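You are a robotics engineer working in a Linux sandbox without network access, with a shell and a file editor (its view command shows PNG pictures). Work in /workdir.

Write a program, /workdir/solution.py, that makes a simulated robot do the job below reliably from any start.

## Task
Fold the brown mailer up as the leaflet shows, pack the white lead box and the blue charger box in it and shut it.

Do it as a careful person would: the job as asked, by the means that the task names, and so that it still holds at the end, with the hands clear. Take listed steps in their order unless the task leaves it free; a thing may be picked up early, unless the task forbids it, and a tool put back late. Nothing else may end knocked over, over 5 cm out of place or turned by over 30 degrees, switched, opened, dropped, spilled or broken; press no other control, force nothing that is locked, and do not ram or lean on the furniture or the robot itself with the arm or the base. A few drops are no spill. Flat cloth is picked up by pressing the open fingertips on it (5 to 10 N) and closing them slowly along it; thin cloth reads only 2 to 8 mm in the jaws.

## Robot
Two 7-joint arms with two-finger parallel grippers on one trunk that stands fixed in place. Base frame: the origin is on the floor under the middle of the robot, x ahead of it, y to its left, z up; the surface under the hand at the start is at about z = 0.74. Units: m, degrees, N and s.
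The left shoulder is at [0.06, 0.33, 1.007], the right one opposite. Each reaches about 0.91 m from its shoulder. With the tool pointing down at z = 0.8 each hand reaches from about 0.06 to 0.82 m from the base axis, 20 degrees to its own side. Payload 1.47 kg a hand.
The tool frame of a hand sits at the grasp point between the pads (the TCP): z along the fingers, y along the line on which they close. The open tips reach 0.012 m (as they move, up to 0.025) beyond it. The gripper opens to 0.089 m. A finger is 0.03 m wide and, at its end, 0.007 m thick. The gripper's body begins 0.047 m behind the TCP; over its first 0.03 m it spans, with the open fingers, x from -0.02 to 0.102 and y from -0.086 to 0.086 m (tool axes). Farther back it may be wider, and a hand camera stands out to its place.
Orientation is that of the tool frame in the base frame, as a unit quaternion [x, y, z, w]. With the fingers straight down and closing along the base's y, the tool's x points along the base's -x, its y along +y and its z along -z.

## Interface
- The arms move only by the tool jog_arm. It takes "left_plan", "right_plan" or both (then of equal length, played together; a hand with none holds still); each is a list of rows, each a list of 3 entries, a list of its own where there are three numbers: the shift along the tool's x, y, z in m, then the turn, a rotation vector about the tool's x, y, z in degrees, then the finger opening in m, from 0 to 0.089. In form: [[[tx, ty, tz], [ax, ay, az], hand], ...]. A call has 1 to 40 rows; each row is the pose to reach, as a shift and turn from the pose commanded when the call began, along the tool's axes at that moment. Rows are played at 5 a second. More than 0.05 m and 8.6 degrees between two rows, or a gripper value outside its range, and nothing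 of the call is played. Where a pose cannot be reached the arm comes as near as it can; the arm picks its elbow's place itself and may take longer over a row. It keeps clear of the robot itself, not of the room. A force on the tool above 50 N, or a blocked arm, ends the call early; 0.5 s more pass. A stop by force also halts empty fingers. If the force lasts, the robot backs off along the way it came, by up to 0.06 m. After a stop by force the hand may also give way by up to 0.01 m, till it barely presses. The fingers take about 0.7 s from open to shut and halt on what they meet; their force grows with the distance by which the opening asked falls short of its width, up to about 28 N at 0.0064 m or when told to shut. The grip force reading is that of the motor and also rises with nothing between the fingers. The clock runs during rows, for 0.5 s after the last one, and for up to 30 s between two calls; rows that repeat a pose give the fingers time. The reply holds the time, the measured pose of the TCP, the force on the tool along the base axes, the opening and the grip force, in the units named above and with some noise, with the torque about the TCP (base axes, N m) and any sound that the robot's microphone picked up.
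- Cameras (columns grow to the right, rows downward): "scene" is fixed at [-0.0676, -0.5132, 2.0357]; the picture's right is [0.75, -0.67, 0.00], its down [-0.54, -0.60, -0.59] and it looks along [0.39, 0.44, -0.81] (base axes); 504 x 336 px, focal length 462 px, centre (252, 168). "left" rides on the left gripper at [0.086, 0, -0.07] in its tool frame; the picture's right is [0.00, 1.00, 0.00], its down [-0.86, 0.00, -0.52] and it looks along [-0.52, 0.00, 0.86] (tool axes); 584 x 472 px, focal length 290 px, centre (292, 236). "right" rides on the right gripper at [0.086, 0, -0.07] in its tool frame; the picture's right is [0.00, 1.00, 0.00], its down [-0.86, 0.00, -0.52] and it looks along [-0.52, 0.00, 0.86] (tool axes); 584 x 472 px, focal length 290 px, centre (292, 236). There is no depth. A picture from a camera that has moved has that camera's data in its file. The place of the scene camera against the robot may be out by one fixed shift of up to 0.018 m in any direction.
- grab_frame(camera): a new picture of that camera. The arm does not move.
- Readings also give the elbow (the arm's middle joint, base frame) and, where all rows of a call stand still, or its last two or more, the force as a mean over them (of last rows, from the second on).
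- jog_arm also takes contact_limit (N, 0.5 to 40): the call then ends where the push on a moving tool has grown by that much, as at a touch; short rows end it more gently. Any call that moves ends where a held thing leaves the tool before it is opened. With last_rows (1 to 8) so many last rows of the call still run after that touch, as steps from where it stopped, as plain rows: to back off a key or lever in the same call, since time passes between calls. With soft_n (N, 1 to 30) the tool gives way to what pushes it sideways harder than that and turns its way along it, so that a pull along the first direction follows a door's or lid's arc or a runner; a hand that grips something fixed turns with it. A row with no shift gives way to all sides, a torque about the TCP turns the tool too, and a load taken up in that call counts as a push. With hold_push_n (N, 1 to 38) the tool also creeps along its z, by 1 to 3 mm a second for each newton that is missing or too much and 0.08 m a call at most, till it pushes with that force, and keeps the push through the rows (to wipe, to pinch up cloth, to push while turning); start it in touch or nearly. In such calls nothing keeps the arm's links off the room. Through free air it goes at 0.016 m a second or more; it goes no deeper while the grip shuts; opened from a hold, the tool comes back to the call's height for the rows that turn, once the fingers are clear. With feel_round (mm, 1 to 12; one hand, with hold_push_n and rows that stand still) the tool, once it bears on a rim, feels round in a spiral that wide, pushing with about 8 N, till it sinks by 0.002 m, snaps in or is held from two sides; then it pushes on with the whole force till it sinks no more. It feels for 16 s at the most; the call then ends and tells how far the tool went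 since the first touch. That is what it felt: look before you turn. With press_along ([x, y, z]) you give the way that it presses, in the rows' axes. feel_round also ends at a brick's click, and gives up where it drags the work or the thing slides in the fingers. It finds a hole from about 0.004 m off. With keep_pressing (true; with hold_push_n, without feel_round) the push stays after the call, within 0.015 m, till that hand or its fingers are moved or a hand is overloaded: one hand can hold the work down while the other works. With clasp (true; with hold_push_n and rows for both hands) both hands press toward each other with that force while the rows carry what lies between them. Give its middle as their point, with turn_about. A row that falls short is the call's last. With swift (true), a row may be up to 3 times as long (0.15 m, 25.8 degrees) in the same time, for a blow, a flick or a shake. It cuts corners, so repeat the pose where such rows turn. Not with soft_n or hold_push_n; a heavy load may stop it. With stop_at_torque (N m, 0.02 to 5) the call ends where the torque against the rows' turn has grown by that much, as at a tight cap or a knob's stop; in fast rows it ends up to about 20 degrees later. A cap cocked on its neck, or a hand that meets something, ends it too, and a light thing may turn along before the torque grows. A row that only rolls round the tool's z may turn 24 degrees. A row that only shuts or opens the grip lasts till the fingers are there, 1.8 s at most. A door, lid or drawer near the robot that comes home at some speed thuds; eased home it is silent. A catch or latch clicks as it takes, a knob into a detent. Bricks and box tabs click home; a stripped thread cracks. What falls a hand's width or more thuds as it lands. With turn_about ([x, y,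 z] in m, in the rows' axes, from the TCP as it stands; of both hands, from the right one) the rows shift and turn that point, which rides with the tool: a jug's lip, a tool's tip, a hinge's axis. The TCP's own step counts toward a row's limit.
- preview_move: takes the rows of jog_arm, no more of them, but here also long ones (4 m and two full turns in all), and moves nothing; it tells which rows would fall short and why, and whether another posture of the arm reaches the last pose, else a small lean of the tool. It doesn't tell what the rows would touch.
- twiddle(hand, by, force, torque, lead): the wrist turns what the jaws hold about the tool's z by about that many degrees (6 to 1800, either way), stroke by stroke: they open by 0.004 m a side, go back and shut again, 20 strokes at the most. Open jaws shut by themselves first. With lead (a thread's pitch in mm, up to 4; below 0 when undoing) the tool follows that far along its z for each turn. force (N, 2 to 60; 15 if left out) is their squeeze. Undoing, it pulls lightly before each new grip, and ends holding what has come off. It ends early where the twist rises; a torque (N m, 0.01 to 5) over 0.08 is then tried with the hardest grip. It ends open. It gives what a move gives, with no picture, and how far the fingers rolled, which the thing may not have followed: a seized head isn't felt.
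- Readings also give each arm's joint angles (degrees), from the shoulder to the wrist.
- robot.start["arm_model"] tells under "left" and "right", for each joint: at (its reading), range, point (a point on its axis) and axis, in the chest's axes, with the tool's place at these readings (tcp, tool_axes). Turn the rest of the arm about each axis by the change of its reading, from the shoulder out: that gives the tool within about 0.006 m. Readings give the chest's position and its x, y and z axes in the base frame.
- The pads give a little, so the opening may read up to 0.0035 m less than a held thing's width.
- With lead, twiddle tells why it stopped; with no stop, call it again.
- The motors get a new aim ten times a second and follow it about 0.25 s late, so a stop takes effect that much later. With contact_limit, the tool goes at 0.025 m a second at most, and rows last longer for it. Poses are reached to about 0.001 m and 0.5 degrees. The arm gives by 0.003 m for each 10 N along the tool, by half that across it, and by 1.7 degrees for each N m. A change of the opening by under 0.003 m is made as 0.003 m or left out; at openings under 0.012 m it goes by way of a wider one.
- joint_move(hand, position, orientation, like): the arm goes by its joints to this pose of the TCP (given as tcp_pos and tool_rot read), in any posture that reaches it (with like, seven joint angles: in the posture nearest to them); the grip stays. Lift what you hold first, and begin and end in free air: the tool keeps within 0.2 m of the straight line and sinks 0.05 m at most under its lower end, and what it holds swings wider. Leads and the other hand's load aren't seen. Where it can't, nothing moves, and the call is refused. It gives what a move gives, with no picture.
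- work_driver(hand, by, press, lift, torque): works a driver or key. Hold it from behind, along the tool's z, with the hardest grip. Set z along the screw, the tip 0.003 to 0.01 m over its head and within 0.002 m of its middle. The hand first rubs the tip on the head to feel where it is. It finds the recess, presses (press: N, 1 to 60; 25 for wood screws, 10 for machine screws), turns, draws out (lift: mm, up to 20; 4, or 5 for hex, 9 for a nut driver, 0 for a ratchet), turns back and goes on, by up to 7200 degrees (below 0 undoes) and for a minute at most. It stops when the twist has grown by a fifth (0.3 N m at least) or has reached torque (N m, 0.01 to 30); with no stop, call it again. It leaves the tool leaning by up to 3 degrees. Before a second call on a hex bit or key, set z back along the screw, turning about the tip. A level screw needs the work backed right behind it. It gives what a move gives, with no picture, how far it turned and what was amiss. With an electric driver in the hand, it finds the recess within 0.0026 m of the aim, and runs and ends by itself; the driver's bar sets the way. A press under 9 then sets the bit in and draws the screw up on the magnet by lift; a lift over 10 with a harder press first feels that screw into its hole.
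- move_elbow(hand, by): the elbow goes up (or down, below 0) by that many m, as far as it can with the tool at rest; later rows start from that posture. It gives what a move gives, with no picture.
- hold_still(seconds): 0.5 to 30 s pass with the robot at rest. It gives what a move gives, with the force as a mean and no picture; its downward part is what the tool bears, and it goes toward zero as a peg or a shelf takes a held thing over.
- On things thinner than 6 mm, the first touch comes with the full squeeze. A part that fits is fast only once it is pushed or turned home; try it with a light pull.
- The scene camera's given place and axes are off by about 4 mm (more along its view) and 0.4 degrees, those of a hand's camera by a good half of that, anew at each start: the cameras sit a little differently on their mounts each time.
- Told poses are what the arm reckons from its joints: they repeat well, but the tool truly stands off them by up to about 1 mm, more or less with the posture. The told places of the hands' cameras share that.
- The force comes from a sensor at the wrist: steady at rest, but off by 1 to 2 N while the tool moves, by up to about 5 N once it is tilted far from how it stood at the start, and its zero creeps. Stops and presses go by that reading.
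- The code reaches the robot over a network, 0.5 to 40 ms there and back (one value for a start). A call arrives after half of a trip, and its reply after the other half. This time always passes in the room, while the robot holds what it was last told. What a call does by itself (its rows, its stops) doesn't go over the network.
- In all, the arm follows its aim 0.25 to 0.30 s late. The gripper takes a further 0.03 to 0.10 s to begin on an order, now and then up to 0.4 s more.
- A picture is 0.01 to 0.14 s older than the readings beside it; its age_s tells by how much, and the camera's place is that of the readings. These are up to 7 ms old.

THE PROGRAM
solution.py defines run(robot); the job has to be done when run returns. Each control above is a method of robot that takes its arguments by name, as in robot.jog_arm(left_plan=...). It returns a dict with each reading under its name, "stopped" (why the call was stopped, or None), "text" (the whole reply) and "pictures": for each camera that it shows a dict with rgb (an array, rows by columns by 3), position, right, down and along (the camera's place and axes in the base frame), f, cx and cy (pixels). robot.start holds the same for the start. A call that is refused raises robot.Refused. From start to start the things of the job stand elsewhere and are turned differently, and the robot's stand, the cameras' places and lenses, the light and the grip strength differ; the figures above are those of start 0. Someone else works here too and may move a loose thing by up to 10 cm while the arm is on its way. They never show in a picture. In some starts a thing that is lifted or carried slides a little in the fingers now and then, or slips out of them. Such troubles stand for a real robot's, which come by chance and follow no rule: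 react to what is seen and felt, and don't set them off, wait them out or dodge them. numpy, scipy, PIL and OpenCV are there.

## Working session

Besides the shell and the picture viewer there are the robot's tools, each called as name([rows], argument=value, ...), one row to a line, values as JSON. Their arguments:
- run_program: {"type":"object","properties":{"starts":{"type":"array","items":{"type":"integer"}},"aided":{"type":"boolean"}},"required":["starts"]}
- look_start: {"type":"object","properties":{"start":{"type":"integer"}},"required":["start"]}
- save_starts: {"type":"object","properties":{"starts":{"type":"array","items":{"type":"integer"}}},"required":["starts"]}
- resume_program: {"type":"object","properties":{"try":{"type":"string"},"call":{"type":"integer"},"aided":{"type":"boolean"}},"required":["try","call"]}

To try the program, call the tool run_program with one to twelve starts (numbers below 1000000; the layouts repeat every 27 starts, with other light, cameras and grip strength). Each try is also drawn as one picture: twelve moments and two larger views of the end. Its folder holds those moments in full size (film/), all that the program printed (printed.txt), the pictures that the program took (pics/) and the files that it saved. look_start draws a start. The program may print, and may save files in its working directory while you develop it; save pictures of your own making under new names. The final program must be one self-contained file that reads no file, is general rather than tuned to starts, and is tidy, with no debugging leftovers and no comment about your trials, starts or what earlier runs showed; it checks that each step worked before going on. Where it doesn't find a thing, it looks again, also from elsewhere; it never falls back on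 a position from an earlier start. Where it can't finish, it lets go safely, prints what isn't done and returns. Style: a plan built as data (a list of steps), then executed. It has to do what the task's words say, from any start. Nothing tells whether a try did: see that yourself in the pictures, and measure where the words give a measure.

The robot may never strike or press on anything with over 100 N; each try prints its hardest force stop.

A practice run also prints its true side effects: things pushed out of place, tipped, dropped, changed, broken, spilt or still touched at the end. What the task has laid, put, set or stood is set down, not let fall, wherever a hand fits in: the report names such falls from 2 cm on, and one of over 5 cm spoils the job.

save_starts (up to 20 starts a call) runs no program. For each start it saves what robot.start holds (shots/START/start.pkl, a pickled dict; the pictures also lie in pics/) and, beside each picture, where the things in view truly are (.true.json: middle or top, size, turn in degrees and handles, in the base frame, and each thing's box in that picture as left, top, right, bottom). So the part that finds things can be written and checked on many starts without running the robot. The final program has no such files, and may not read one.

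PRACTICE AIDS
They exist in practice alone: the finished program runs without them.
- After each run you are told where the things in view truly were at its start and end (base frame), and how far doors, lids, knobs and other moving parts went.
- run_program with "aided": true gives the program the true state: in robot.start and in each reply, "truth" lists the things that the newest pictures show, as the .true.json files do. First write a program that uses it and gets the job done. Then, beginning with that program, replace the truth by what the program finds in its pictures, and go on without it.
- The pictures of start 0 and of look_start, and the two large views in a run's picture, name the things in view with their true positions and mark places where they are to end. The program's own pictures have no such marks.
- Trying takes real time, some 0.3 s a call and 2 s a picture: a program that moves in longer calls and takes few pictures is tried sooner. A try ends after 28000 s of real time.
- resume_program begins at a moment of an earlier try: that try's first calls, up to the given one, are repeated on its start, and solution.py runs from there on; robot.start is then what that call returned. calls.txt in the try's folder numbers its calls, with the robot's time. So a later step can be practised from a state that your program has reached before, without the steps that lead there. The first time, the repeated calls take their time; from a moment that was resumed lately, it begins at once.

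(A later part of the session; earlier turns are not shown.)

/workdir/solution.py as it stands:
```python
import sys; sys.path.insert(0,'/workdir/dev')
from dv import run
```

run_program(starts=[4,5], aided=true)

```text
start 4: the program ran to its end; ended at 880 s after 409 calls; force stops 0; side effects: none; picture: runs/080_start4/film.png
truly, at the start (base frame, m): brown mailer middle [0.456, 0.027, 0.741], turned -82.0 degrees; white lead box middle [0.549, 0.334, 0.749], turned 73.0 degrees; brown mailer inside top [0.46, 0.027, 0.743], turned -82.0 degrees; blue charger box middle [0.518, -0.284, 0.751], turned -81.0 degrees; brown mailer left inner wall middle [0.429, 0.227, 0.741], turned to 0.0 degrees (shut 90.0, open 0.0); brown mailer left wall top middle [0.434, 0.192, 0.741], turned to 0.0 degrees (shut 90.0, open 0.0); brown mailer left outer wall middle [0.438, 0.156, 0.741], turned to -0.0 degrees (shut 90.0, open 0.0); brown mailer left back ear middle [0.529, 0.159, 0.741], turned to 0.0 degrees (shut 90.0, open 0.0); brown mailer right inner wall middle [0.484, -0.174, 0.741], turned to 0.0 degrees (shut 90.0, open 0.0); brown mailer right wall top middle [0.479, -0.139, 0.741], turned to 0.0 degrees (shut 90.0, open 0.0); brown mailer right front ear middle [0.384, -0.106, 0.741], turned to -0.0 degrees (shut 90.0, open 0.0); brown mailer right outer wall middle [0.474, -0.103, 0.741], turned to -0.0 degrees (shut 90.0, open 0.0); brown mailer left lid wing middle [0.622, 0.161, 0.741], turned to 0.0 degrees (shut 90.0, open 0.0); brown mailer left front ear middle [0.35, 0.134, 0.741], turned to -0.0 degrees (shut 90.0, open 0.0); brown mailer right back ear middle [0.562, -0.081, 0.741], turned to 0.0 degrees (shut 90.0,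 open 0.0); brown mailer front wall middle [0.366, 0.014, 0.741], turned to 0.0 degrees (shut 90.0, open 0.0)
truly, at the end (base frame, m): brown mailer middle [0.43, 0.003, 0.741], turned -90.0 degrees; white lead box middle [0.476, 0.325, 0.749], turned 0.0 degrees; brown mailer inside top [0.434, 0.003, 0.743], turned -90.0 degrees; blue charger box middle [0.474, -0.34, 0.751], turned 0.0 degrees; brown mailer right inner wall middle [0.431, -0.199, 0.742], turned to -0.0 degrees (shut 90.0, open 0.0); brown mailer left inner wall middle [0.429, 0.205, 0.741], turned to 0.1 degrees (shut 90.0, open 0.0); brown mailer right lid wing middle [0.539, -0.107, 0.851], turned to 1.4 degrees (shut 90.0, open 0.0); brown mailer left lid wing middle [0.539, 0.115, 0.85], turned to -0.0 degrees (shut 90.0, open 0.0); brown mailer right wall top middle [0.431, -0.164, 0.742], turned to 0.0 degrees (shut 90.0, open 0.0); brown mailer left wall top middle [0.429, 0.17, 0.742], turned to -0.1 degrees (shut 90.0, open 0.0); brown mailer right outer wall middle [0.43, -0.128, 0.742], turned to 0.0 degrees (shut 90.0, open 0.0); brown mailer right front ear middle [0.383, -0.094, 0.781], turned to 85.5 degrees (shut 90.0, open 0.0); brown mailer left outer wall middle [0.429, 0.134, 0.742], turned to 0.0 degrees (shut 90.0, open 0.0); brown mailer right back ear middle [0.487, -0.095, 0.782], turned to 81.9 degrees (shut 90.0, open 0.0); brown mailer left back ear middle [0.486, 0.103, 0.782], turned to 79.8 degrees (shut 90.0, open 0.0); brown mailer left front ear middle [0.382, 0.1, 0.781], turned to 85.9 degrees (shut 90.0, open 0.0)
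truly, parts that move: brown mailer left inner wall turns from 90 (shut) to 0 (open) degrees: 0 at the start, 0 to 0.1 on the way, 0.1 at the end; brown mailer left wall top turns from 90 (shut) to 0 (open) degrees: 0 at the start, -0.1 to 0 on the way, -0.1 at the end; brown mailer left outer wall turns from 90 (shut) to 0 (open) degrees: -0 at the start, -0 to -0 on the way, 0 at the end; brown mailer left back ear turns from 90 (shut) to 0 (open) degrees: 0 at the start, 0 to 138.3 on the way, 79.8 at the end; brown mailer right inner wall turns from 90 (shut) to 0 (open) degrees: 0 at the start, 0 to 0 on the way, -0 at the end; brown mailer right wall top turns from 90 (shut) to 0 (open) degrees: 0 at the start, 0 to 0.1 on the way, 0 at the end; brown mailer right front ear turns from 90 (shut) to 0 (open) degrees: -0 at the start, -0 to 147.4 on the way, 85.5 at the end; brown mailer right outer wall turns from 90 (shut) to 0 (open) degrees: -0 at the start, -0 to 0.1 on the way, 0 at the end
Could not raise the front wall: the pad slips off the edge of the card
Could not raise the left side: the pad slips off the edge of the card
Could not raise the left side: the pad slips off the edge of the card
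Could not raise the left side: the pad slips off the edge of the card
Not done: raise the left side; roll the left inner wall in; raise the right side; roll the right inner wall in; pack the white lead box; make room behind it; pack the blue charger box; turn in the right wing; turn in the left wing; crease the tuck; shut the lid

start 5: the program ran to its end; ended at 404 s after 197 calls; force stops 0; side effects: none; picture: runs/080_start5/film.png
truly, at the start (base frame, m): brown mailer middle [0.373, 0.09, 0.741], turned -122.0 degrees; white lead box middle [0.482, 0.393, 0.749], turned -122.0 degrees; brown mailer inside top [0.376, 0.088, 0.743], turned -122.0 degrees; blue charger box middle [0.532, -0.279, 0.751], turned 45.0 degrees; brown mailer right lid wing middle [0.469, -0.1, 0.741], turned to 0.0 degrees (shut 90.0, open 0.0); brown mailer right back ear middle [0.386, -0.06, 0.741], turned to 0.0 degrees (shut 90.0, open 0.0); brown mailer lid middle [0.527, -0.005, 0.741], turned to -0.0 degrees (shut 90.0, open 0.0); brown mailer left inner wall middle [0.48, 0.262, 0.741], turned to 0.0 degrees (shut 90.0, open 0.0); brown mailer left wall top middle [0.461, 0.232, 0.741], turned to 0.0 degrees (shut 90.0, open 0.0); brown mailer back wall middle [0.451, 0.042, 0.741], turned to -0.0 degrees (shut 90.0, open 0.0); brown mailer tuck flap middle [0.6, -0.051, 0.741], turned to -0.0 degrees (shut 90.0, open 0.0); brown mailer right wall top middle [0.285, -0.051, 0.741], turned to -0.0 degrees (shut 90.0, open 0.0); brown mailer right outer wall middle [0.304, -0.021, 0.741], turned to -0.0 degrees (shut 90.0, open 0.0); brown mailer left outer wall middle [0.442, 0.202, 0.741], turned to -0.0 degrees (shut 90.0, open 0.0); brown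 mailer right inner wall middle [0.266, -0.081, 0.741], turned to 0.0 degrees (shut 90.0, open 0.0); brown mailer left front ear middle [0.36, 0.241, 0.741], turned to -0.0 degrees (shut 90.0, open 0.0)
truly, at the end (base frame, m): brown mailer middle [0.392, 0.001, 0.741], turned -91.0 degrees; white lead box middle [0.482, 0.393, 0.749], turned -122.0 degrees; brown mailer inside top [0.396, 0.001, 0.743], turned -91.0 degrees; blue charger box middle [0.439, -0.341, 0.751], turned 0.0 degrees; brown mailer right inner wall middle [0.389, -0.201, 0.742], turned to -0.0 degrees (shut 90.0, open 0.0); brown mailer left inner wall middle [0.394, 0.204, 0.742], turned to -0.0 degrees (shut 90.0, open 0.0); brown mailer right wall top middle [0.389, -0.165, 0.742], turned to 0.1 degrees (shut 90.0, open 0.0); brown mailer left wall top middle [0.394, 0.168, 0.742], turned to 0.0 degrees (shut 90.0, open 0.0); brown mailer left outer wall middle [0.393, 0.132, 0.741], turned to -0.0 degrees (shut 90.0, open 0.0); brown mailer right outer wall middle [0.39, -0.13, 0.741], turned to -0.0 degrees (shut 90.0, open 0.0); brown mailer left front ear middle [0.303, 0.124, 0.742], turned to 0.0 degrees (shut 90.0, open 0.0); brown mailer right front ear middle [0.3, -0.119, 0.742], turned to 0.0 degrees (shut 90.0, open 0.0); brown mailer left back ear middle [0.484, 0.121, 0.742], turned to 0.0 degrees (shut 90.0, open 0.0); brown mailer right back ear middle [0.48, -0.121, 0.742], turned to 0.0 degrees (shut 90.0, open 0.0); brown mailer left lid wing middle [0.575, 0.11, 0.742], turned to 0.0 degrees (shut 90.0, open 0.0); brown mailer right lid wing middle [0.572, -0.112, 0.742], turned to 0.0 degrees (shut 90.0, open 0.0)
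truly, parts that move: brown mailer right lid wing turns from 90 (shut) to 0 (open) degrees: 0 at the start, 0 to 0 on the way, 0 at the end; brown mailer right back ear turns from 90 (shut) to 0 (open) degrees: 0 at the start, 0 to 0 on the way, 0 at the end; brown mailer lid turns from 90 (shut) to 0 (open) degrees: -0 at the start, -0 to -0 on the way, -0 at the end; brown mailer left inner wall turns from 90 (shut) to 0 (open) degrees: 0 at the start, 0 to 0 on the way, -0 at the end; brown mailer left wall top turns from 90 (shut) to 0 (open) degrees: 0 at the start, 0 to 0 on the way, 0 at the end; brown mailer back wall turns from 90 (shut) to 0 (open) degrees: -0 at the start, -0 to -0 on the way, 0 at the end; brown mailer tuck flap turns from 90 (shut) to 0 (open) degrees: -0 at the start, -0 to -0 on the way, -0 at the end; brown mailer right wall top turns from 90 (shut) to 0 (open) degrees: -0 at the start, -0 to 0.1 on the way, 0.1 at the end
Could not raise the front wall: the pad slips off the edge of the card
Could not raise the front wall: the pad slips off the edge of the card
Could not raise the front wall: the pad slips off the edge of the card
Not done: raise the front wall; lift the back wall; raise the back wall; turn in the right ears; turn in the left ears; raise the left side; roll the left inner wall in; raise the right side; roll the right inner wall in; pack the white lead box; make room behind it; pack the blue charger box; turn in the right wing; turn in the left wing; crease the tuck; shut the lid
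```

```bash
cd /workdir && dev/G 080_start5 4 5 130 | head -50; echo; dev/G 080_start4 9 10 130 | head -45
```

```text
== step 4 raise the front wall from call 66
70 t142 l[ -0.8 35.7 110.3] F[-1 0 0] o0/20N 
71 t142 l[ 1.1 35.6 62.1] F[-1 0 1] o0/20N 
72 t145 l[ 0.2 35.6 16.2] F[-1 0 0] o0/20N 
73 t147 l[ 0.1 35.7 8.1] F[-1 0 1] o0/19N STOP 
74 t149 l[ 0 35.9 6.6] F[-5 1 30] o0/19N 
75 t150 l[ 0 36.1 6.4] F[-0 2 31] o0/19N 
76 t152 r[189.8 -50.9 246.2] F[ 1 -0 0] o0/18N 
 >10 follow True sh0.83 err[-0.8 -1.3 0.2] 
79 t156 r[ 38.7 -112.7 60.5] F[ 1 -0 -0] o36 
81 t159 r[ 40 -114.9 57.7] F[ 1 -0 0] o36 
82 t161 r[ 40.3 -112.7 13.6] F[ 0 -0 -0] o36 
83 t163 r[ 40.2 -114.4 3.4] F[-0 0 0] o36 STOP 
84 t164 r[ 40.1 -113.5 4.3] F[ 0 0 -0] o36 
85 t165 r[ 39.3 -113.1 3.8] F[ 0 0 -0] o36 STOP 
86 t166 r[ 39.3 -113.5 3.9] F[ 0 -0 -0] o36 
87 t174 r[ 39.7 -14.9 61.3] F[ 0 -1 -1] o36 
88 t176 r[ 39.9 -114.6 79.5] F[0 0 0] o36 
89 t176 r[ 40.5 -113.9 57.5] F[ 1 1 -1] o36 
90 t179 r[ 40.8 -113.9 12.1] F[0 0 0] o36 
91 t181 r[ 39.4 -114.6 3.4] F[ 0 -0 -0] o36 STOP 
92 t181 r[ 40.8 -114.4 3.3] F[ 0 -0 -1] o36 
93 t183 r[ 40 -104.4 4.9] F[ 1 -1 1] o36 STOP 
94 t184 r[ 39.9 -104.4 4.4] F[ 2 -1 3] o36 
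95 t193 r[40.3 -6.5 61.9] F[ 1 -0 -0] o36 
96 t194 r[ 40 -114.7 79.5] F[ 0 0 -0] o36 
97 t195 r[ 39.6 -114.1 58.5] F[ 0 -0 0] o36 
98 t198 r[ 40.1 -114.3 12.2] F[ 1 -0 -0] o36 
99 t200 r[ 40.1 -114.3 3.4] F[0 0 0] o36 STOP 
100 t200 r[ 40 -114.4 3.5] F[ 0 0 -0] o36 
101 t202 r[ 39.8 -103.6 5.3] F[1 0 2] o36 STOP 
102 t203 r[ 39.7 -105.8 3.9] F[ 4 -3 8] o37 
103 t212 r[39.9 -6.1 60.9] F[ 0 -0 -1] o36 
104 t213 r[ 40.1 -115 78.6] F[ 0 -0 -0] o36 
## 4 raise the front wall @66 t213 [392 2 -91] 
## !! Could not raise the front wall: the pad slips off the edge of the card
105 t214 r[ 40 -115.1 78.1] F[ 0 -0 -0] o50 
106 t215 r[ 40 -115.4 110.7] F[ 0 -0 -1] o50 
108 t220 l[ -0.3 36.4 104.2] F[-1 -0 0] o0/20N 
== step 4 raise the front wall from call 109
110 t224 r[189.1 -50.2 244.9] F[ 0 -0 -0] o0/20N 
 >11 follow True sh0.90 err[-0.9 -1.3 0.2] front=-6/0
114 t231 l[ -1.8 34.8 108.8] F[-1 -0 0] o0/19N 
115 t232 l[ 1.1 35.8 61 ] F[-2 -0 0] o0/19N 
116 t234 l[ 0.4 35.5 15.7] F[-1 -0 0] o0/20N 
117 t236 l[ 0.7 35.7 7.7] F[-1 0 1] o0/19N STOP 
118 t239 l[ 0.6 35.9 6.8] F[-4 1 29] o0/20N 
119 t240 l[ 0.7 35.8 6.8] F[-3 3 29] o0/20N 
120 t242 r[190.3 -50.7 244.2] F[ 0 -1 0] o0/20N 
 >12 follow True sh0.86 err[-1.3 -1.5 0.2] 

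== step 9 raise the left side from call 281
284 t618 l[220.7 -0.8 109.9] F[-0 0 0] o44 
286 t620 l[220.9 -0.2 58.7] F[0 0 0] o44 
287 t622 l[221.4 -0.1 13.1] F[-0 0 0] o44 
288 t624 l[221.2 -0.2 3.2] F[0 0 0] o44 STOP 
289 t625 l[221.3 0.9 3.3] F[-0 0 0] o44 
290 t627 l[207.2 0.4 5.4] F[ 1 -1 3] o44 STOP 
291 t628 l[208.7 0.4 4.5] F[ 2 -2 6] o45 
292 t636 l[112.3 0.5 56.7] F[ 1 -1 0] o44 
293 t638 l[221.9 -0.9 75 ] F[0 0 0] o44 
294 t639 l[220.6 0.7 58.2] F[-0 -0 0] o44 
295 t641 l[221.4 -0.2 13.9] F[-0 0 0] o44 
296 t643 l[221.5 -0.6 3.2] F[-0 -0 0] o44 STOP 
297 t644 l[221.4 1.1 3.3] F[0 0 0] o44 
298 t646 l[207.7 0.4 5.7] F[-1 -0 2] o44 STOP 
299 t647 l[209.3 0.3 4.1] F[ 2 -1 7] o45 
300 t656 l[112.6 -0.4 56.3] F[ 1 -0 0] o44 front=67 
301 t657 l[221.6 -0.8 74.3] F[0 0 0] o44 
302 t658 l[220.6 0.6 58.8] F[1 0 0] o44 
303 t660 l[221.8 0.1 13.5] F[0 0 0] o44 
304 t662 l[221.1 -0.7 3.2] F[ 0 -0 1] o44 STOP 
305 t663 l[221.6 0.7 3.4] F[ 0 -0 0] o44 
306 t666 l[207.6 -0.1 5.4] F[-1 1 2] o44 STOP 
307 t666 l[209.2 -0.1 4.3] F[ 3 -2 8] o45 
308 t675 l[112.7 -0.3 57.5] F[ 0 -0 1] o44 
309 t676 l[221.3 0.3 74.9] F[ 0 0 -0] o44 
## 9 raise the left side @281 t676 [429 3 -90] 
## !! Could not raise the left side: the pad slips off the edge of the card
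310 t677 l[220.6 0.4 75.3] F[0 0 0] o58 
311 t678 l[220.5 -0.1 109.8] F[0 0 1] o58 
313 t682 r[ 43.6 3.5 105.4] F[ 0 -0 -0] o0/21N 
== step 9 raise the left side from call 314
317 t689 l[189.7 -49.9 244.7] F[ 0 -1 0] o0/23N 
 >24 follow True sh0.94 err[-0.3 2.1 0.2] outerL=-4/0 topL=4/-0 innerL=3/0
321 t697 r[ 39.8 -0.2 110.1] F[0 0 0] o0/20N 
322 t698 r[39.6 -0.5 60.5] F[-0 0 0] o0/20N 
323 t700 r[40.1 -0.3 13.9] F[ 0 -0 0] o0/20N 
324 t702 r[40.6 -0.2 7.4] F[0 0 1] o0/22N STOP 
325 t705 r[40.8 -0.1 7 ] F[-1 -3 25] o0/22N 
326 t706 r[40.8 -0.1 7 ] F[-1 -1 24] o0/22N 
327 t708 l[189.9 -50.4 245.1] F[ 0 -1 0] o0/23N 
 >25 follow True sh0.94 err[-0.4 2.3 0.2] 
332 t715 l[220.7 0.6 109.6] F[ 0 -0 -0] o44 
334 t717 l[221.2 -0.3 58.4] F[ 0 -0 0] o44 
335 t720 l[221.7 0.1 13.8] F[ 1 -0 0] o44 
```

```bash
cd /workdir && dev/G 080_start4 4 6 130 | head -90; git log --oneline 2>/dev/null | head; ls; ls runs | tail -20
```

```text
== step 4 raise the front wall from call 79
83 t146 l[ -0.7 34.7 110.1] F[ 1 -1 0] o0/21N 
84 t147 l[ 0.4 35.5 62.5] F[ 1 -1 1] o0/21N 
85 t150 l[ 0.6 35.5 16.9] F[ 0 -1 1] o0/21N 
86 t151 l[ 0 35.5 8.1] F[ 0 -1 1] o0/21N STOP 
87 t154 l[-0.1 35.6 6.9] F[-1 -1 29] o0/20N 
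88 t155 l[-0 35.7 6.9] F[-1 2 28] o0/20N 
89 t157 r[189.4 -50.3 245.1] F[-0 -0 0] o0/21N 
 >12 follow True sh0.82 err[ 0.3 -1.6 0.3] 
92 t162 r[ 39.6 -113.4 59.1] F[ 0 -0 0] o36 
94 t164 r[ 40.5 -115.3 58.3] F[ 0 -0 0] o36 
95 t166 r[ 40 -113.7 12.9] F[ 0 -0 -0] o36 
96 t168 r[ 40.5 -114.4 2.6] F[ 1 -2 1] o36 STOP 
97 t169 r[ 40.1 -113.4 3.8] F[ 0 -0 0] o36 
98 t170 r[ 39.6 -113.1 3.3] F[ 0 -0 0] o36 STOP 
99 t170 r[ 39.5 -113.1 3.1] F[0 0 2] o35 
100 t179 r[ 40.3 -15.3 63.1] F[ 0 -0 0] o36 
101 t180 r[ 40.5 -115.8 81.2] F[ 0 -0 0] o36 
102 t181 r[ 38.9 -113.5 57.7] F[ 0 -0 0] o36 
103 t184 r[ 40.7 -114.3 12.8] F[ 0 -0 0] o36 
104 t186 r[ 40.2 -114.8 2.6] F[ 0 -0 0] o36 STOP 
105 t186 r[ 40.7 -113.6 3 ] F[0 0 0] o36 
106 t188 r[ 39.7 -103.4 4.8] F[ 1 -0 4] o36 STOP 
107 t189 r[ 39.9 -105.4 4.1] F[ 3 -4 10] o36/2N 
108 t198 r[39.2 -7.1 61.5] F[ 0 -0 0] o36 
109 t199 r[ 40.2 -114.6 80.2] F[0 0 0] o36 
110 t200 r[ 39.9 -114 57.9] F[0 0 1] o36 
111 t202 r[ 39.8 -114 12.6] F[0 0 0] o35 
112 t204 r[ 40.1 -115.1 2.7] F[-0 -0 1] o36 STOP 
113 t205 r[ 40.5 -113.4 3 ] F[0 0 0] o36 
114 t207 r[ 39.5 -103.8 5 ] F[ 0 -0 4] o36 STOP 
115 t208 r[ 39.5 -105.4 4 ] F[ 2 -3 8] o36 
116 t216 r[39.2 -6.7 61.7] F[0 0 0] o36 
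117 t218 r[ 40.2 -114.9 79.2] F[0 0 0] o36 
## 4 raise the front wall @79 t218 [431 2 -88] 
## !! Could not raise the front wall: the pad slips off the edge of the card
118 t219 r[ 40 -114.5 79.7] F[0 0 0] o50 
119 t220 r[ 40.6 -114.2 109.2] F[0 0 0] o50 
121 t225 l[ -1.3 36.8 102.3] F[ 0 -1 0] o0/21N 
== step 4 raise the front wall from call 122
123 t230 r[190.5 -49.8 244.5] F[ 0 -0 0] o0/22N 
 >13 follow True sh0.83 err[ 0.4 -1.5 -0.2] front=-6/0
127 t237 l[ 0.4 35.3 109.5] F[ 1 -1 0] o0/20N 
128 t239 l[-1 34.5 61.9] F[ 1 -1 0] o0/21N 
129 t242 l[-0.7 34.2 16.3] F[ 1 -1 0] o0/21N 
130 t243 l[-0.5 34.9 8.1] F[ 1 -1 1] o0/21N STOP 
131 t246 l[-0.6 34.7 6.7] F[-1 -2 29] o0/21N AT[432 1 -88 0] 
132 t247 l[-0.5 34.6 6.8] F[-2 2 29] o0/21N 
133 t249 r[189.6 -50.6 245 ] F[0 0 0] o0/21N 
 >14 follow True sh0.84 err[-0.8 -1.8 -0.2] 
136 t254 r[ 41.3 -113.5 59.9] F[0 0 0] o36 
138 t256 r[ 40.4 -115 57 ] F[0 0 0] o36 
139 t259 r[ 40.2 -113.7 13.3] F[0 0 0] o36 
140 t261 r[ 40.3 -115.2 2.5] F[-0 -2 0] o36 STOP 
141 t261 r[ 40.2 -115.1 2.6] F[ 1 -3 -0] o36 
142 t262 r[ 40 -114.6 2.9] F[0 0 0] o36 STOP 
143 t263 r[ 39.9 -114.8 3.4] F[0 0 0] o36 
144 t272 r[ 40.5 -16.9 63.3] F[0 0 0] o36 
145 t273 r[ 40.8 -114.8 81 ] F[-0 0 0] o36 
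146 t274 r[ 39.8 -113.9 58.1] F[0 0 0] o36 
147 t276 r[ 40.2 -114.6 12.6] F[-0 1 -0] o36 
148 t278 r[ 39.6 -114.2 3.1] F[ 0 -0 0] o36 STOP 
149 t279 r[ 40.2 -113.5 3.9] F[0 0 0] o36 
150 t281 r[ 40.2 -105.5 3 ] F[ 0 -1 0] o36 STOP 
151 t282 r[ 40.1 -105.4 3 ] F[ 0 -2 0] o36 
152 t290 r[ 40.8 -68.3 58.7] F[ 6 -12 11] o38/6N front=55 AT[438 3 -86 0] 
153 t294 r[38.5 -4 42 ] F[-1 -3 3] o36 front=129 
154 t300 hold |rF[-2 -3 2] 
155 t302 r[ 39.3 -60.7 96.3] F[-0 -0 0] o50 front=74 
156 t304 r[190.4 -49.5 245.3] F[-0 0 -0] o0/21N 
 >15 follow True sh0.92 err[ 0.6 -1.6 -0.3] front=74/74
## 4 raise the front wall @122 t305 [438 3 -86] front=74
== step 5 lift the back wall from call 158
159 t309 l[ -4.6 29.9 100.8] F[ 1 -1 0] o0/20N 
160 t312 l[293.4 -6.7 154.4] F[-0 -0 0] o0/21N 
161 t314 r[288.7 0.3 170.3] F[0 0 0] o0/22N 
164 t320 l[ 41.8 -4.9 110.4] F[ 0 -1 0] o0/20N 
165 t320 l[40.1 -4.5 59.5] F[ 1 -1 0] o0/21N 
166 t323 l[39.6 -4.4 16 ] F[ 0 -1 0] o0/21N 
167 t325 l[39.4 -4.7 7.7] F[ 1 -1 1] o0/22N STOP 
168 t327 l[39.4 -4.8 7.3] F[-2 -3 24] o0/22N 
169 t328 l[39.4 -4.8 7.2] F[ 0 -1 26] o0/22N 
170 t331 r[190.8 -49.6 244 ] F[-0 -0 0] o0/22N 
 >16 follow True sh0.88 err[ 0 -1.4 -0.2] 
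173 t335 r[103.1 212.8 112.3] F[-0 0 1] o44 
175 t337 r[102 211.2 57.3] F[0 0 0] o44 
176 t340 r[102.8 211.5 13.3] F[0 0 0] o44 
177 t342 r[103.2 212.1 2.7] F[0 0 0] o44 STOP 
178 t344 r[102.6 211.4 2.7] F[ 0 -0 2] o44 
179 t345 r[102.9 201.9 2.4] F[0 1 1] o44 STOP 
build.py
dev
log.txt
pics
runs
shots
solution.py
src
start0
066_start1
066_start7
067_start7
068_start7
069_start7
070_start2
070_start7
071_start7
072_start7
073_start7
074_start1
074_start3
075_start1
076_start1
077_start1
078_start4
079_start4
079_start5
080_start4
080_start5
```

```bash
cd /workdir && ls runs/078_start4 runs/079_start4 | head -40; ls dev; git init -q 2>/dev/null; which git
```

```text
runs/078_start4:
calls.txt
film
film.png
pics
printed.txt
solution.py

runs/079_start4:
calls.txt
film
film.png
log.txt
look001.pkl
look002.pkl
look003.pkl
look004.pkl
look005.pkl
look006.pkl
look007.pkl
look008.pkl
look009.pkl
look010.pkl
look011.pkl
look012.pkl
look013.pkl
look014.pkl
look015.pkl
look016.pkl
pics
printed.txt
solution.py
st00.pkl
st01.pkl
st02.pkl
st03.pkl
st04.pkl
G
L
S
__pycache__
base.py
cfg.py
dv.py
e1.py
e2.py
ed.py
ev.py
ex.py
geo.py
kin.py
lib.py
looks.py
m.png
mont.py
ortho.py
p1.py
p2.py
p3.py
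paths.py
sol.py
steps.py
t1.py
t2.py
t3.py
t4.py
vt.py
w.pywhich: no git in (/usr/local/sbin:/usr/local/bin:/usr/sbin:/usr/bin:/sbin:/bin)
```

```bash
cd /workdir && dev/G 079_start4 4 5 130 | head -60; echo; dev/G 079_start5 4 6 130 | head -60
```

```text
== step 4 raise the front wall from call 79
83 t147 l[ 0.7 34.9 110.3] F[ 1 -1 0] o0/15N 
84 t148 l[-1 35 61.4] F[ 0 -1 0] o0/16N 
85 t151 l[-0.3 34.2 16.3] F[ 0 -1 1] o0/15N 
86 t153 l[-0.1 35.3 8.1] F[ 0 -1 1] o0/15N STOP 
87 t155 l[-0.3 35.7 6.6] F[-3 0 30] o0/15N 
88 t157 l[-0.2 35.6 6.6] F[-1 1 30] o0/14N 
89 t159 r[189.2 -50.5 245.1] F[-0 -0 1] o0/20N 
 >12 follow True sh0.82 err[ 0.3 -0.9 0.4] 
92 t163 r[ 39.6 -114.9 59.9] F[ 0 -0 -0] o36 
94 t165 r[ 40.2 -114.2 57.7] F[ 0 -0 0] o36 
95 t167 r[ 40.7 -113.8 13.5] F[ 0 -0 0] o36 
96 t169 r[ 39.6 -114.5 2.8] F[ 0 -0 0] o36 STOP 
97 t170 r[ 39.1 -114.7 2.8] F[-1 -3 3] o36 
98 t172 r[ 39.1 -113.1 2.1] F[ -0 -17 8] o39/9N 
99 t181 r[39.9 -5 53 ] F[ 0 -0 0] o36 
100 t182 r[ 40.5 -114.9 70.6] F[-0 0 -0] o36 
101 t183 r[ 40.5 -114.1 57.9] F[ 0 -0 0] o36 
102 t186 r[ 39.4 -114.5 12.6] F[0 0 0] o36 
103 t188 r[ 40.4 -114.6 2.6] F[ 0 -0 0] o36 STOP 
104 t189 r[ 40.2 -114.3 2.6] F[ 1 -2 3] o36 
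105 t191 r[ 39.8 -112.6 2.1] F[ 1 -16 9] o39/9N 
106 t199 r[39.8 -4.8 52.3] F[ 0 -0 0] o36 
107 t201 r[ 40.5 -114.2 70.5] F[ 0 -0 -0] o36 
108 t202 r[ 39.6 -113.9 57.5] F[0 0 0] o36 
109 t204 r[ 40.4 -114.7 13.6] F[0 0 0] o36 
110 t206 r[ 39 -115 2.5] F[0 0 1] o36 STOP 
111 t207 r[ 39.4 -114.5 2.7] F[-2 -3 3] o36 
112 t209 r[ 39.5 -112.7 2 ] F[ 0 -18 11] o40/10N 
113 t218 r[40.9 -3.9 53.7] F[ 0 -0 0] o36 
114 t219 r[ 40.2 -115.3 71.6] F[1 0 0] o36 
## 4 raise the front wall @79 t219 [430 2 -89] 
## !! Could not raise the front wall: the pad slips off the edge of the card
115 t220 r[ 40 -115.1 71 ] F[0 0 0] o50 
116 t221 r[ 40.2 -114.9 110.3] F[ 1 -0 0] o50 
117 t225 r[288.9 -0.2 169.6] F[0 0 0] o0/23N 
118 t226 l[ -0.3 36.3 102.7] F[ 0 -1 0] o0/15N 
119 t229 l[292.1 -8.8 154.7] F[-0 -0 -0] o0/15N 
== step 4 raise the front wall from call 119
120 t231 r[189.9 -49.4 245.3] F[0 0 0] o0/23N 
 >13 follow True sh0.87 err[ 0.1 -2.1 0.4] front=-6/0
124 t237 l[ -1.2 35.2 108.9] F[ 0 -1 0] o0/15N 
125 t238 l[ 0.1 35.8 60.8] F[ 1 -1 0] o0/15N 
126 t240 l[-0.2 34.9 16.1] F[ 0 -1 1] o0/15N 
127 t242 l[-0.1 35.1 8.2] F[ 0 -1 2] o0/15N STOP 
128 t244 l[-0 35.1 6.5] F[-1 -1 29] o0/15N 
129 t246 l[ 0 35.1 6.5] F[-0 1 30] o0/16N 
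130 t248 r[190.4 -49.2 244.8] F[-0 -0 0] o0/22N 
 >14 follow True sh0.91 err[ 0.1 -1.8 0.4] 
133 t252 r[ 39.8 -115.5 60.3] F[ 0 0 -0] o36 
135 t255 r[ 39.4 -114.8 58.8] F[0 0 0] o36 
136 t257 r[ 40 -114.2 12.4] F[0 0 0] o36 
137 t259 r[ 40.4 -114.8 2.7] F[0 0 0] o36 STOP 
138 t260 r[ 39.9 -114.2 2.2] F[ 0 -2 1] o36 
139 t262 r[ 39.4 -112.2 2.1] F[ 1 -18 11] o39/9N 
140 t271 r[40.4 -4.4 52.1] F[0 0 0] o36 
141 t272 r[ 40.1 -114.6 70 ] F[ 0 -0 0] o36 
142 t273 r[ 39.6 -114.4 57.2] F[ 0 -0 0] o36 
143 t275 r[ 40.2 -114.1 13.5] F[-0 0 0] o36 
144 t277 r[ 39.7 -113.3 2.8] F[-0 0 0] o36 STOP 

== step 4 raise the front wall from call 74
78 t150 l[ 0.5 34.3 108.1] F[-1 -0 0] o0/19N 
79 t150 l[ 0.4 34.7 61.7] F[-1 0 1] o0/20N 
80 t153 l[-0.5 35 16.3] F[-2 -0 0] o0/19N 
81 t155 l[-0.1 36 8.1] F[-1 -0 1] o0/20N STOP 
82 t158 l[-0.2 35.9 6.8] F[-3 2 31] o0/19N 
83 t159 l[-0.1 35.9 6.7] F[-2 2 30] o0/20N 
84 t160 r[189.6 -51.9 245.5] F[ 0 -0 -0] o0/19N 
 >12 follow True sh0.89 err[-1.2 -0.6 0.1] 
87 t164 r[ 40.6 -113.7 59.3] F[ 0 0 -0] o36 
89 t167 r[ 40 -114.9 58.1] F[ 1 -0 -0] o36 
90 t169 r[ 40 -114.1 13.3] F[ 0 0 -0] o36 
91 t171 r[ 39.8 -114.5 3.4] F[ 0 -0 0] o36 STOP 
92 t172 r[ 39.9 -114.3 3.3] F[ 2 -2 3] o36 
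93 t174 r[ 39.8 -104.1 3.1] F[ 1 -3 3] o37 
94 t182 r[ 41.6 -82.2 49.9] F[ 3 -11 4] o38/5N front=43 AT[394 2 -90 0] 
95 t187 r[39.1 -4.7 44.7] F[-1 -3 1] o37/2N front=130 
96 t192 hold |rF[-1 -3 1] 
97 t194 r[ 39.6 -59.8 99.9] F[ 0 -0 -1] o50 front=75 
98 t196 r[188.9 -50.1 246.1] F[ 1 -1 -0] o0/20N 
 >13 follow True sh0.87 err[-1.3 -1.1 0.3] front=76/75
## 4 raise the front wall @74 t197 [394 2 -90] front=75
== step 5 lift the back wall from call 100
101 t201 l[ -1.9 34.7 103.9] F[-1 0 0] o0/19N 
106 t210 l[ 39.4 -4.9 109.4] F[-1 -0 -0] o0/19N 
107 t211 l[40.6 -5.1 60.2] F[-1 -0 0] o0/20N 
108 t214 l[39.9 -5.3 14.6] F[-1 -0 0] o0/20N 
109 t216 l[39.3 -4.7 7.7] F[-1 -0 0] o0/19N STOP 
110 t218 l[39.5 -4.8 7.2] F[-3 -1 26] o0/19N 
111 t220 r[189 -50.9 245 ] F[ 0 -0 -1] o0/20N 
 >14 follow True sh0.89 err[-1.2 -0.9 0.3] 
114 t225 r[102.9 212.4 112.4] F[ 0 -0 -0] o44 
116 t228 r[102.8 211.3 57.2] F[ 0 -1 -0] o44 
117 t230 r[102.8 211.6 13.3] F[ 0 -0 -0] o44 
118 t232 r[103.7 212 2.9] F[-0 -0 -0] o44 STOP 
119 t233 r[103.4 211.9 3.2] F[ 2 -0 2] o44 
120 t234 r[102.3 203.7 3.1] F[0 3 2] o44 
121 t243 r[ 93.1 105.3 129.9] F[ 1 -1 0] o44 lid=6 AT[388 5 -91 0] 
122 t245 r[102.9 211.6 147 ] F[ 0 -0 -0] o44 
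123 t246 r[103 211.5 58 ] F[ 0 -1 -0] o44 
124 t248 r[102.4 211.6 13.3] F[ 1 -0 0] o44 
125 t250 r[103 212.3 3.1] F[ 0 -0 0] o44 lid=2 STOP 
126 t251 r[103.1 212.3 3.2] F[ 0 -0 1] o44 
127 t253 r[102.4 201.3 3.2] F[1 1 2] o44 
128 t262 r[ 91.3 102.5 127.3] F[ 2 2 -1] o44 back=32 lid=45 wingR=7 AT[385 6 -92 0] 
129 t264 r[111.2 49.1 154.2] F[0 1 1] o44 back=52 wingR=4 
130 t269 hold 
131 t272 r[ 98.3 174.3 65 ] F[ 0 -0 -0] o66 back=24 lid=23 
132 t273 r[167.4 188.9 84.9] F[ 0 -0 -1] o66 
133 t276 r[188.9 -48.3 246.1] F[ 0 -1 -0] o0/21N 
 >15 follow True sh0.69 err[-0.6 -1.2 -0.1] back=34/24 lid=8/23
## 5 lift the back wall @100 t277 [385 6 -92] back=24 lid=23
== step 6 raise the back wall from call 135
```

```bash
cd /workdir && grep -n "def rub_up" -A 24 runs/078_start4/solution.py; grep -n "def touch_down" -A 8 runs/078_start4/solution.py; mkdir -p bak; cp -r src bak/src_080; for r in 074_start1 074_start3 070_start2 070_start7 079_start5; do echo $r; grep -c 'slips' runs/$r/log.txt; done; dev/G 080_start4 5 6 130 | tail -18
```

```text
1070:    def rub_up(self, hand, path, edge, rubbed, goal, via=110):
1071-        """Press a pad against the edge of a flat flap and raise it by friction, then by its underside."""
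1072-        arms, inward, start = self.arms, -heading(edge.outward), path(0, -8)
1073-        arms.travel(hand, start, via)
1074-        arms.jump(hand, moved(start, z=60))
1075-        for newtons in (13, 16, 19):
1076-            floor = max(arms.touch_down(hand, start), -0.5)
1077-            pressed = resting(path(0, 2.5), floor - 1)
1078-            off = (pressed - path(0))[:3]
1079-            arms.move(hand, resting(start, floor - 0.5))
1080-            arms.move(hand, pressed, step=2)
1081-            # The push takes a while to build up, so the pad waits on the bench for it within the same call.
1082-            angles = np.r_[np.zeros(10), np.linspace(0, 1, 31)[1:] ** 1.3 * rubbed]
1083-            arms.move(hand, *[moved(path(angle), *off) for angle in angles], **arms.pushing(hand, inward, newtons))
1084-            now = arms.pose(hand)
1085-            if (now - path(rubbed))[:3] @ inward < 12 or np.linalg.norm(arms.force(hand)) > 2:
1086-                onward = trace(partial(path, overlap=3), rubbed, goal)
1087-                return arms.move(hand, *[pose for pose in onward if (pose - now)[:3] @ inward > 5], step=10)
1088-            arms.move(hand, moved(now, z=15), moved(start, z=now[2] + 15))
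1089-        raise Trouble('the pad slips off the edge of the card')
1090-
1091-    def fold_front(self, hand):
1092-        arms, start = self.arms, self.eyes.angles['front'] - 10
1093-        if start < 3:
1094-            self.rub_up(hand, front_path, FRONT_EDGE, 46, 134, via=60)
746:    def touch_down(self, hand, pose, z=0):
747-        """Lower the fingers on to a surface near the height z, and tell where it is."""
748-        self.move(hand, resting(pose, z + 30))
749-        if self.move(hand, resting(pose, z + 10), step=4, contact_limit=8):
750-            raise Trouble('something lies under the hand')
751-        self.move(hand, resting(pose, z - 5), step=2, contact_limit=2.5)
752-        return self.pose(hand)[2] - resting(pose)[2]
753-
754-    def press(self, hand, newtons, sideways=(0, 0)):
074_start1
0
074_start3
0
070_start2
0
070_start7
2
079_start5
0
180 t346 r[102.9 201.9 2.4] F[0 1 1] o44 
181 t355 r[ 93.6 110.9 120.9] F[-0 -0 0] o44 lid=8 AT[431 5 -88 0] 
182 t356 r[103.3 211.5 138.7] F[ 1 1 -1] o44 
183 t357 r[102.1 212.1 58.8] F[-0 1 0] o44 
184 t360 r[102.9 212.1 13 ] F[0 0 0] o44 
185 t362 r[102.5 211.3 2.8] F[-0 0 1] o44 lid=2 STOP 
186 t362 r[102.5 211 3.7] F[-0 0 1] o44 
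187 t364 r[103.1 197.5 3.1] F[0 1 1] o44 
188 t365 r[103 197.2 3.1] F[0 1 1] o44 
189 t374 r[ 90.7 96.3 118.7] F[1 3 0] o44 back=26 lid=54 wingR=8 AT[428 6 -89 0] 
190 t376 r[110.7 49.4 153.7] F[-0 -0 0] o43 back=7 lid=18 wingR=1 
191 t382 hold 
192 t384 r[ 97.7 175.1 65.9] F[-0 0 0] o66 
193 t385 r[167.6 189.9 86.6] F[-1 0 0] o66 
194 t388 r[189.2 -50 244.7] F[-0 -0 0] o0/22N 
 >17 follow True sh0.88 err[-0 -2 0.1] back=12/7
## 5 lift the back wall @158 t389 [428 6 -89] back=7 lid=18
== step 6 raise the back wall from call 196
```

```bash
cd /workdir && dev/S 2 130 | head -24; dev/G 080_start4 6 7 130 | tail -12; grep '^##' runs/079_start5/log.txt | cut -c1-140
```

```text
/workdir/runs/080_start4/
0 find the mailer and the boxes @0 t22 [456.  27. -82.] 
1 make room on the right @18 t81 [456.  27. -82.] 
2 make room on the left @42 t110 [456.  27. -82.] 
3 lay the blank square @64 t137 [430.   1. -89.] 
4 raise the front wall @79 t218 [431.   2. -88.] 
!! Could not raise the front wall: the pad slips off the edge of the card
4 raise the front wall @122 t305 [438.   3. -86.] front=74
5 lift the back wall @158 t389 [428.   6. -89.] back=7 lid=18
6 raise the back wall @196 t441 [429.   3. -90.] back=60 lid=26
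7 turn in the right ears @217 t526 [429.   3. -90.] front=69 back=53 fearR=86 bearR=82
8 turn in the left ears @250 t610 [429.   3. -90.] fearL=86 bearL=80
9 raise the left side @281 t676 [429.   3. -90.] 
!! Could not raise the left side: the pad slips off the edge of the card
9 raise the left side @314 t774 [430.   3. -90.] 
!! Could not raise the left side: the pad slips off the edge of the card
9 raise the left side @362 t872 [430.   3. -90.] 
!! Could not raise the left side: the pad slips off the edge of the card
!! Not done: raise the left side; roll the left inner wall in; raise the right side; roll the right inner wall in; pack the whi
/workdir/runs/080_start5/
0 find the mailer and the boxes @0 t22 [ 373.   90. -122.] 
1 make room on the right @18 t86 [ 373.   90. -122.] 
2 make room on the left @42 t86 [ 373.   90. -122.] 
3 lay the blank square @42 t131 [392.   2. -91.] 
206 t413 l[205.3 -0.5 4.4] F[-2 -2 20] o73/10N 
207 t415 r[189.2 -50.4 245.5] F[-0 0 1] o0/22N 
 >18 follow True sh0.88 err[-0.5 -2.1 0.2] 
210 t419 r[169.2 195 128.5] F[0 0 0] o66 
211 t427 r[117.6 -90.7 91.4] F[-0 0 1] o66 lid=48 wingR=8 AT[429 3 -90 0] 
212 t433 hold 
213 t436 r[104.6 91.9 150.7] F[-0 -0 0] o66 back=60 lid=26 wingR=2 
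214 t438 r[194.5 92.4 179.7] F[-0 -0 0] o66 
215 t440 r[189.6 -49.8 246.1] F[-0 0 0] o0/20N 
 >19 follow True sh0.88 err[ 0.7 -1.7 0.1] back=68/60 lid=16/26
## 6 raise the back wall @196 t441 [429 3 -90] back=60 lid=26
== step 7 turn in the right ears from call 217
## 0 find the mailer and the boxes @0 t22 [ 373.   90. -122.] 
## 1 make room on the right @18 t93 [ 373.   90. -122.] 
## 2 make room on the left @50 t93 [ 373.   90. -122.] 
## 3 lay the blank square @50 t139 [391.   2. -91.] 
## 4 raise the front wall @74 t197 [394.   2. -90.] front=75
## 5 lift the back wall @100 t277 [385.   6. -92.] back=24 lid=23
## 6 raise the back wall @135 t328 [387.   4. -92.] back=64
## 7 turn in the right ears @157 t413 [387.   4. -92.] front=68 back=56 fearR=86 bearR=83
## 8 turn in the left ears @190 t450 [387.   4. -92.] 
## !! Could not turn in the left ears: something is in the way of the left hand
## 8 turn in the left ears @211 t501 [387.   4. -93.] 
## !! Could not turn in the left ears: something is in the way of the left hand
## 8 turn in the left ears @236 t604 [388.   4. -93.] fearL=86 bearL=83
## 9 raise the left side @271 t651 [387.   0. -93.] topL=7 innerL=55
## !! Could not raise the left side: the outer left crease stands at 8 degrees
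## 9 raise the left side @295 t713 [388.   1. -93.] outerL=19 topL=5
## !! Could not raise the left side: the outer left crease stands at 22 degrees
## 9 raise the left side @324 t775 [388.   1. -93.] outerL=46
## 10 roll the left inner wall in @348 t869 [388.   3. -91.] front=88 back=84 lid=-1 fearL=90 bearL=90 outerL=90 topL=87 innerL=92 fearR=82 
## 11 raise the right side @384 t940 [388.   0. -91.] back=87 lid=9 topR=8 innerR=34
## !! Could not raise the right side: the outer right crease stands at 5 degrees
## 11 raise the right side @419 t1000 [387.  -1. -92.] outerR=5 topR=6
## !! Could not raise the right side: the outer right crease stands at 15 degrees
## 11 raise the right side @447 t1056 [387.  -2. -92.] outerR=19
## 12 roll the right inner wall in @469 t1112 [387.  -3. -92.] fearR=90 bearR=90 outerR=90 topR=91 innerR=88
## 13 pack the white lead box @491 t1166 [395.  -3. -90.] 
## 14 make room behind it @522 t1184 [395.  -3. -90.] 
## 15 pack the blue charger box @532 t1229 [395.  -3. -90.] 
## 16 turn in the right wing @557 t1298 [397.  -3. -90.] lid=4 wingR=89
## 17 turn in the left wing @580 t1362 [397.  -3. -90.] lid=-0 wingL=90
## 18 crease the tuck @603 t1396 [397.  -3. -90.] tuck=53
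## 19 shut the lid @615 t1462 [397.  -3. -90.] lid=91 tuck=88
## !! The mailer is packed and shut.
```

```bash
cd /workdir && for r in 074_start3 074_start1 070_start2 070_start7; do echo $r; dev/G $r 5 6 130 | tail -12 | head -11; grep '^## 6' runs/$r/log.txt; done
```

```text
074_start3
148 t282 r[102.3 211.5 3.6] F[-0 0 -0] o44 STOP 
149 t283 r[103.2 211.8 3.6] F[-1 -0 1] o44 
150 t285 r[102.8 201.6 3.4] F[-0 1 1] o44 
151 t293 r[ 98.1 128.8 125.1] F[-0 2 -2] o43 back=43 lid=12 AT[428 4 -92 0] 
152 t297 r[111.4 49.3 154.1] F[ 0 1 -0] o43 back=76 
153 t302 hold lid=9 
154 t305 r[ 98.4 174.7 64.8] F[-0 -0 -0] o66 back=35 lid=0 
155 t306 r[168.9 189.8 85.8] F[-0 -0 -0] o66 
156 t309 r[190 -48.6 245 ] F[ 0 -0 -1] o0/22N 
 >16 follow True sh0.85 err[ 1.1 -1.9 0.1] back=36/35
## 5 lift the back wall @123 t310 [428 4 -92] back=35
## 6 raise the back wall @158 t360 [430.   3. -92.] back=75
074_start1
111 t198 r[103.2 211.6 4.6] F[0 0 0] o44 STOP 
112 t199 r[102.9 211.5 4.9] F[1 0 2] o44 
113 t200 r[102.1 203 4.7] F[-0 4 1] o44/3N 
114 t209 r[106.3 150.1 125.3] F[3 3 1] o44/2N back=35 lid=14 AT[418 -1 -93 0] 
115 t213 r[108.8 48.1 154.3] F[0 2 2] o44 back=60 lid=39 wingR=5 
116 t218 hold 
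117 t221 r[ 94.8 171.8 63.9] F[0 0 0] o66 back=29 lid=17 wingR=1 
118 t222 r[164.1 186.3 84.5] F[0 1 0] o66 
119 t225 r[190.5 -50.2 244 ] F[0 0 0] o0/21N 
 >13 follow True sh0.85 err[2.6 0.8 0.1] back=36/29 lid=8/17
## 5 lift the back wall @92 t226 [418 -1 -93] back=29 lid=17
## 6 raise the back wall @121 t272 [418.  -1. -93.] back=67
070_start2
151 t275 r[103.4 201.7 2.6] F[0 1 2] o44 
152 t277 r[104.1 199.1 3.6] F[2 8 0] o45/5N 
153 t278 r[104.8 199 3.7] F[0 3 0] o44 STOP [' 3 (right hand): LEFT
154 t286 r[107.2 156.2 111.9] F[3 4 2] o45 back=34 lid=12 wingR=3 AT[380 2 -90 0] 
155 t289 r[108.2 47.3 155.7] F[1 1 0] o44 back=80 
156 t295 hold lid=8 
157 t297 r[ 99.2 175.4 64.2] F[ 0 -0 0] o66 back=36 lid=0 
158 t298 r[168.8 189.7 84.6] F[ 0 -0 0] o66 
159 t301 r[189.1 -49.5 243.9] F[ 1 -0 0] o0/21N 
 >16 follow True sh0.87 err[ 0.5 -0.7 -0.4] back=37/36
## 5 lift the back wall @133 t302 [380 2 -90] back=36
## 6 raise the back wall @161 t351 [380.   2. -90.] back=75
070_start7
242 t432 r[102.9 202.1 2.9] F[-1 3 2] o45 
243 t434 r[104 198.4 4.1] F[2 7 1] o45/4N 
244 t436 r[104.6 198.6 5.5] F[-1 3 0] o44/2N AT[421 1 -92 0] STOP [' 3 (right hand): LEFT
245 t444 r[106.9 155.5 112.1] F[3 4 3] o45/2N back=34 lid=11 
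246 t447 r[108.3 46.7 156 ] F[-1 2 0] o44 back=79 
247 t452 hold 
248 t455 r[ 94 171.8 62.6] F[-0 -0 1] o66 back=36 lid=0 
249 t456 r[164.7 186.9 82.1] F[-0 -0 0] o66 
250 t459 r[191.2 -49.3 246 ] F[-0 -0 0] o0/17N 
 >21 follow True sh0.90 err[ 1.5 -0.7 0.4] back=37/36
## 5 lift the back wall @224 t460 [420 2 -93] back=36
## 6 raise the back wall @252 t510 [421.   1. -93.] back=75
```

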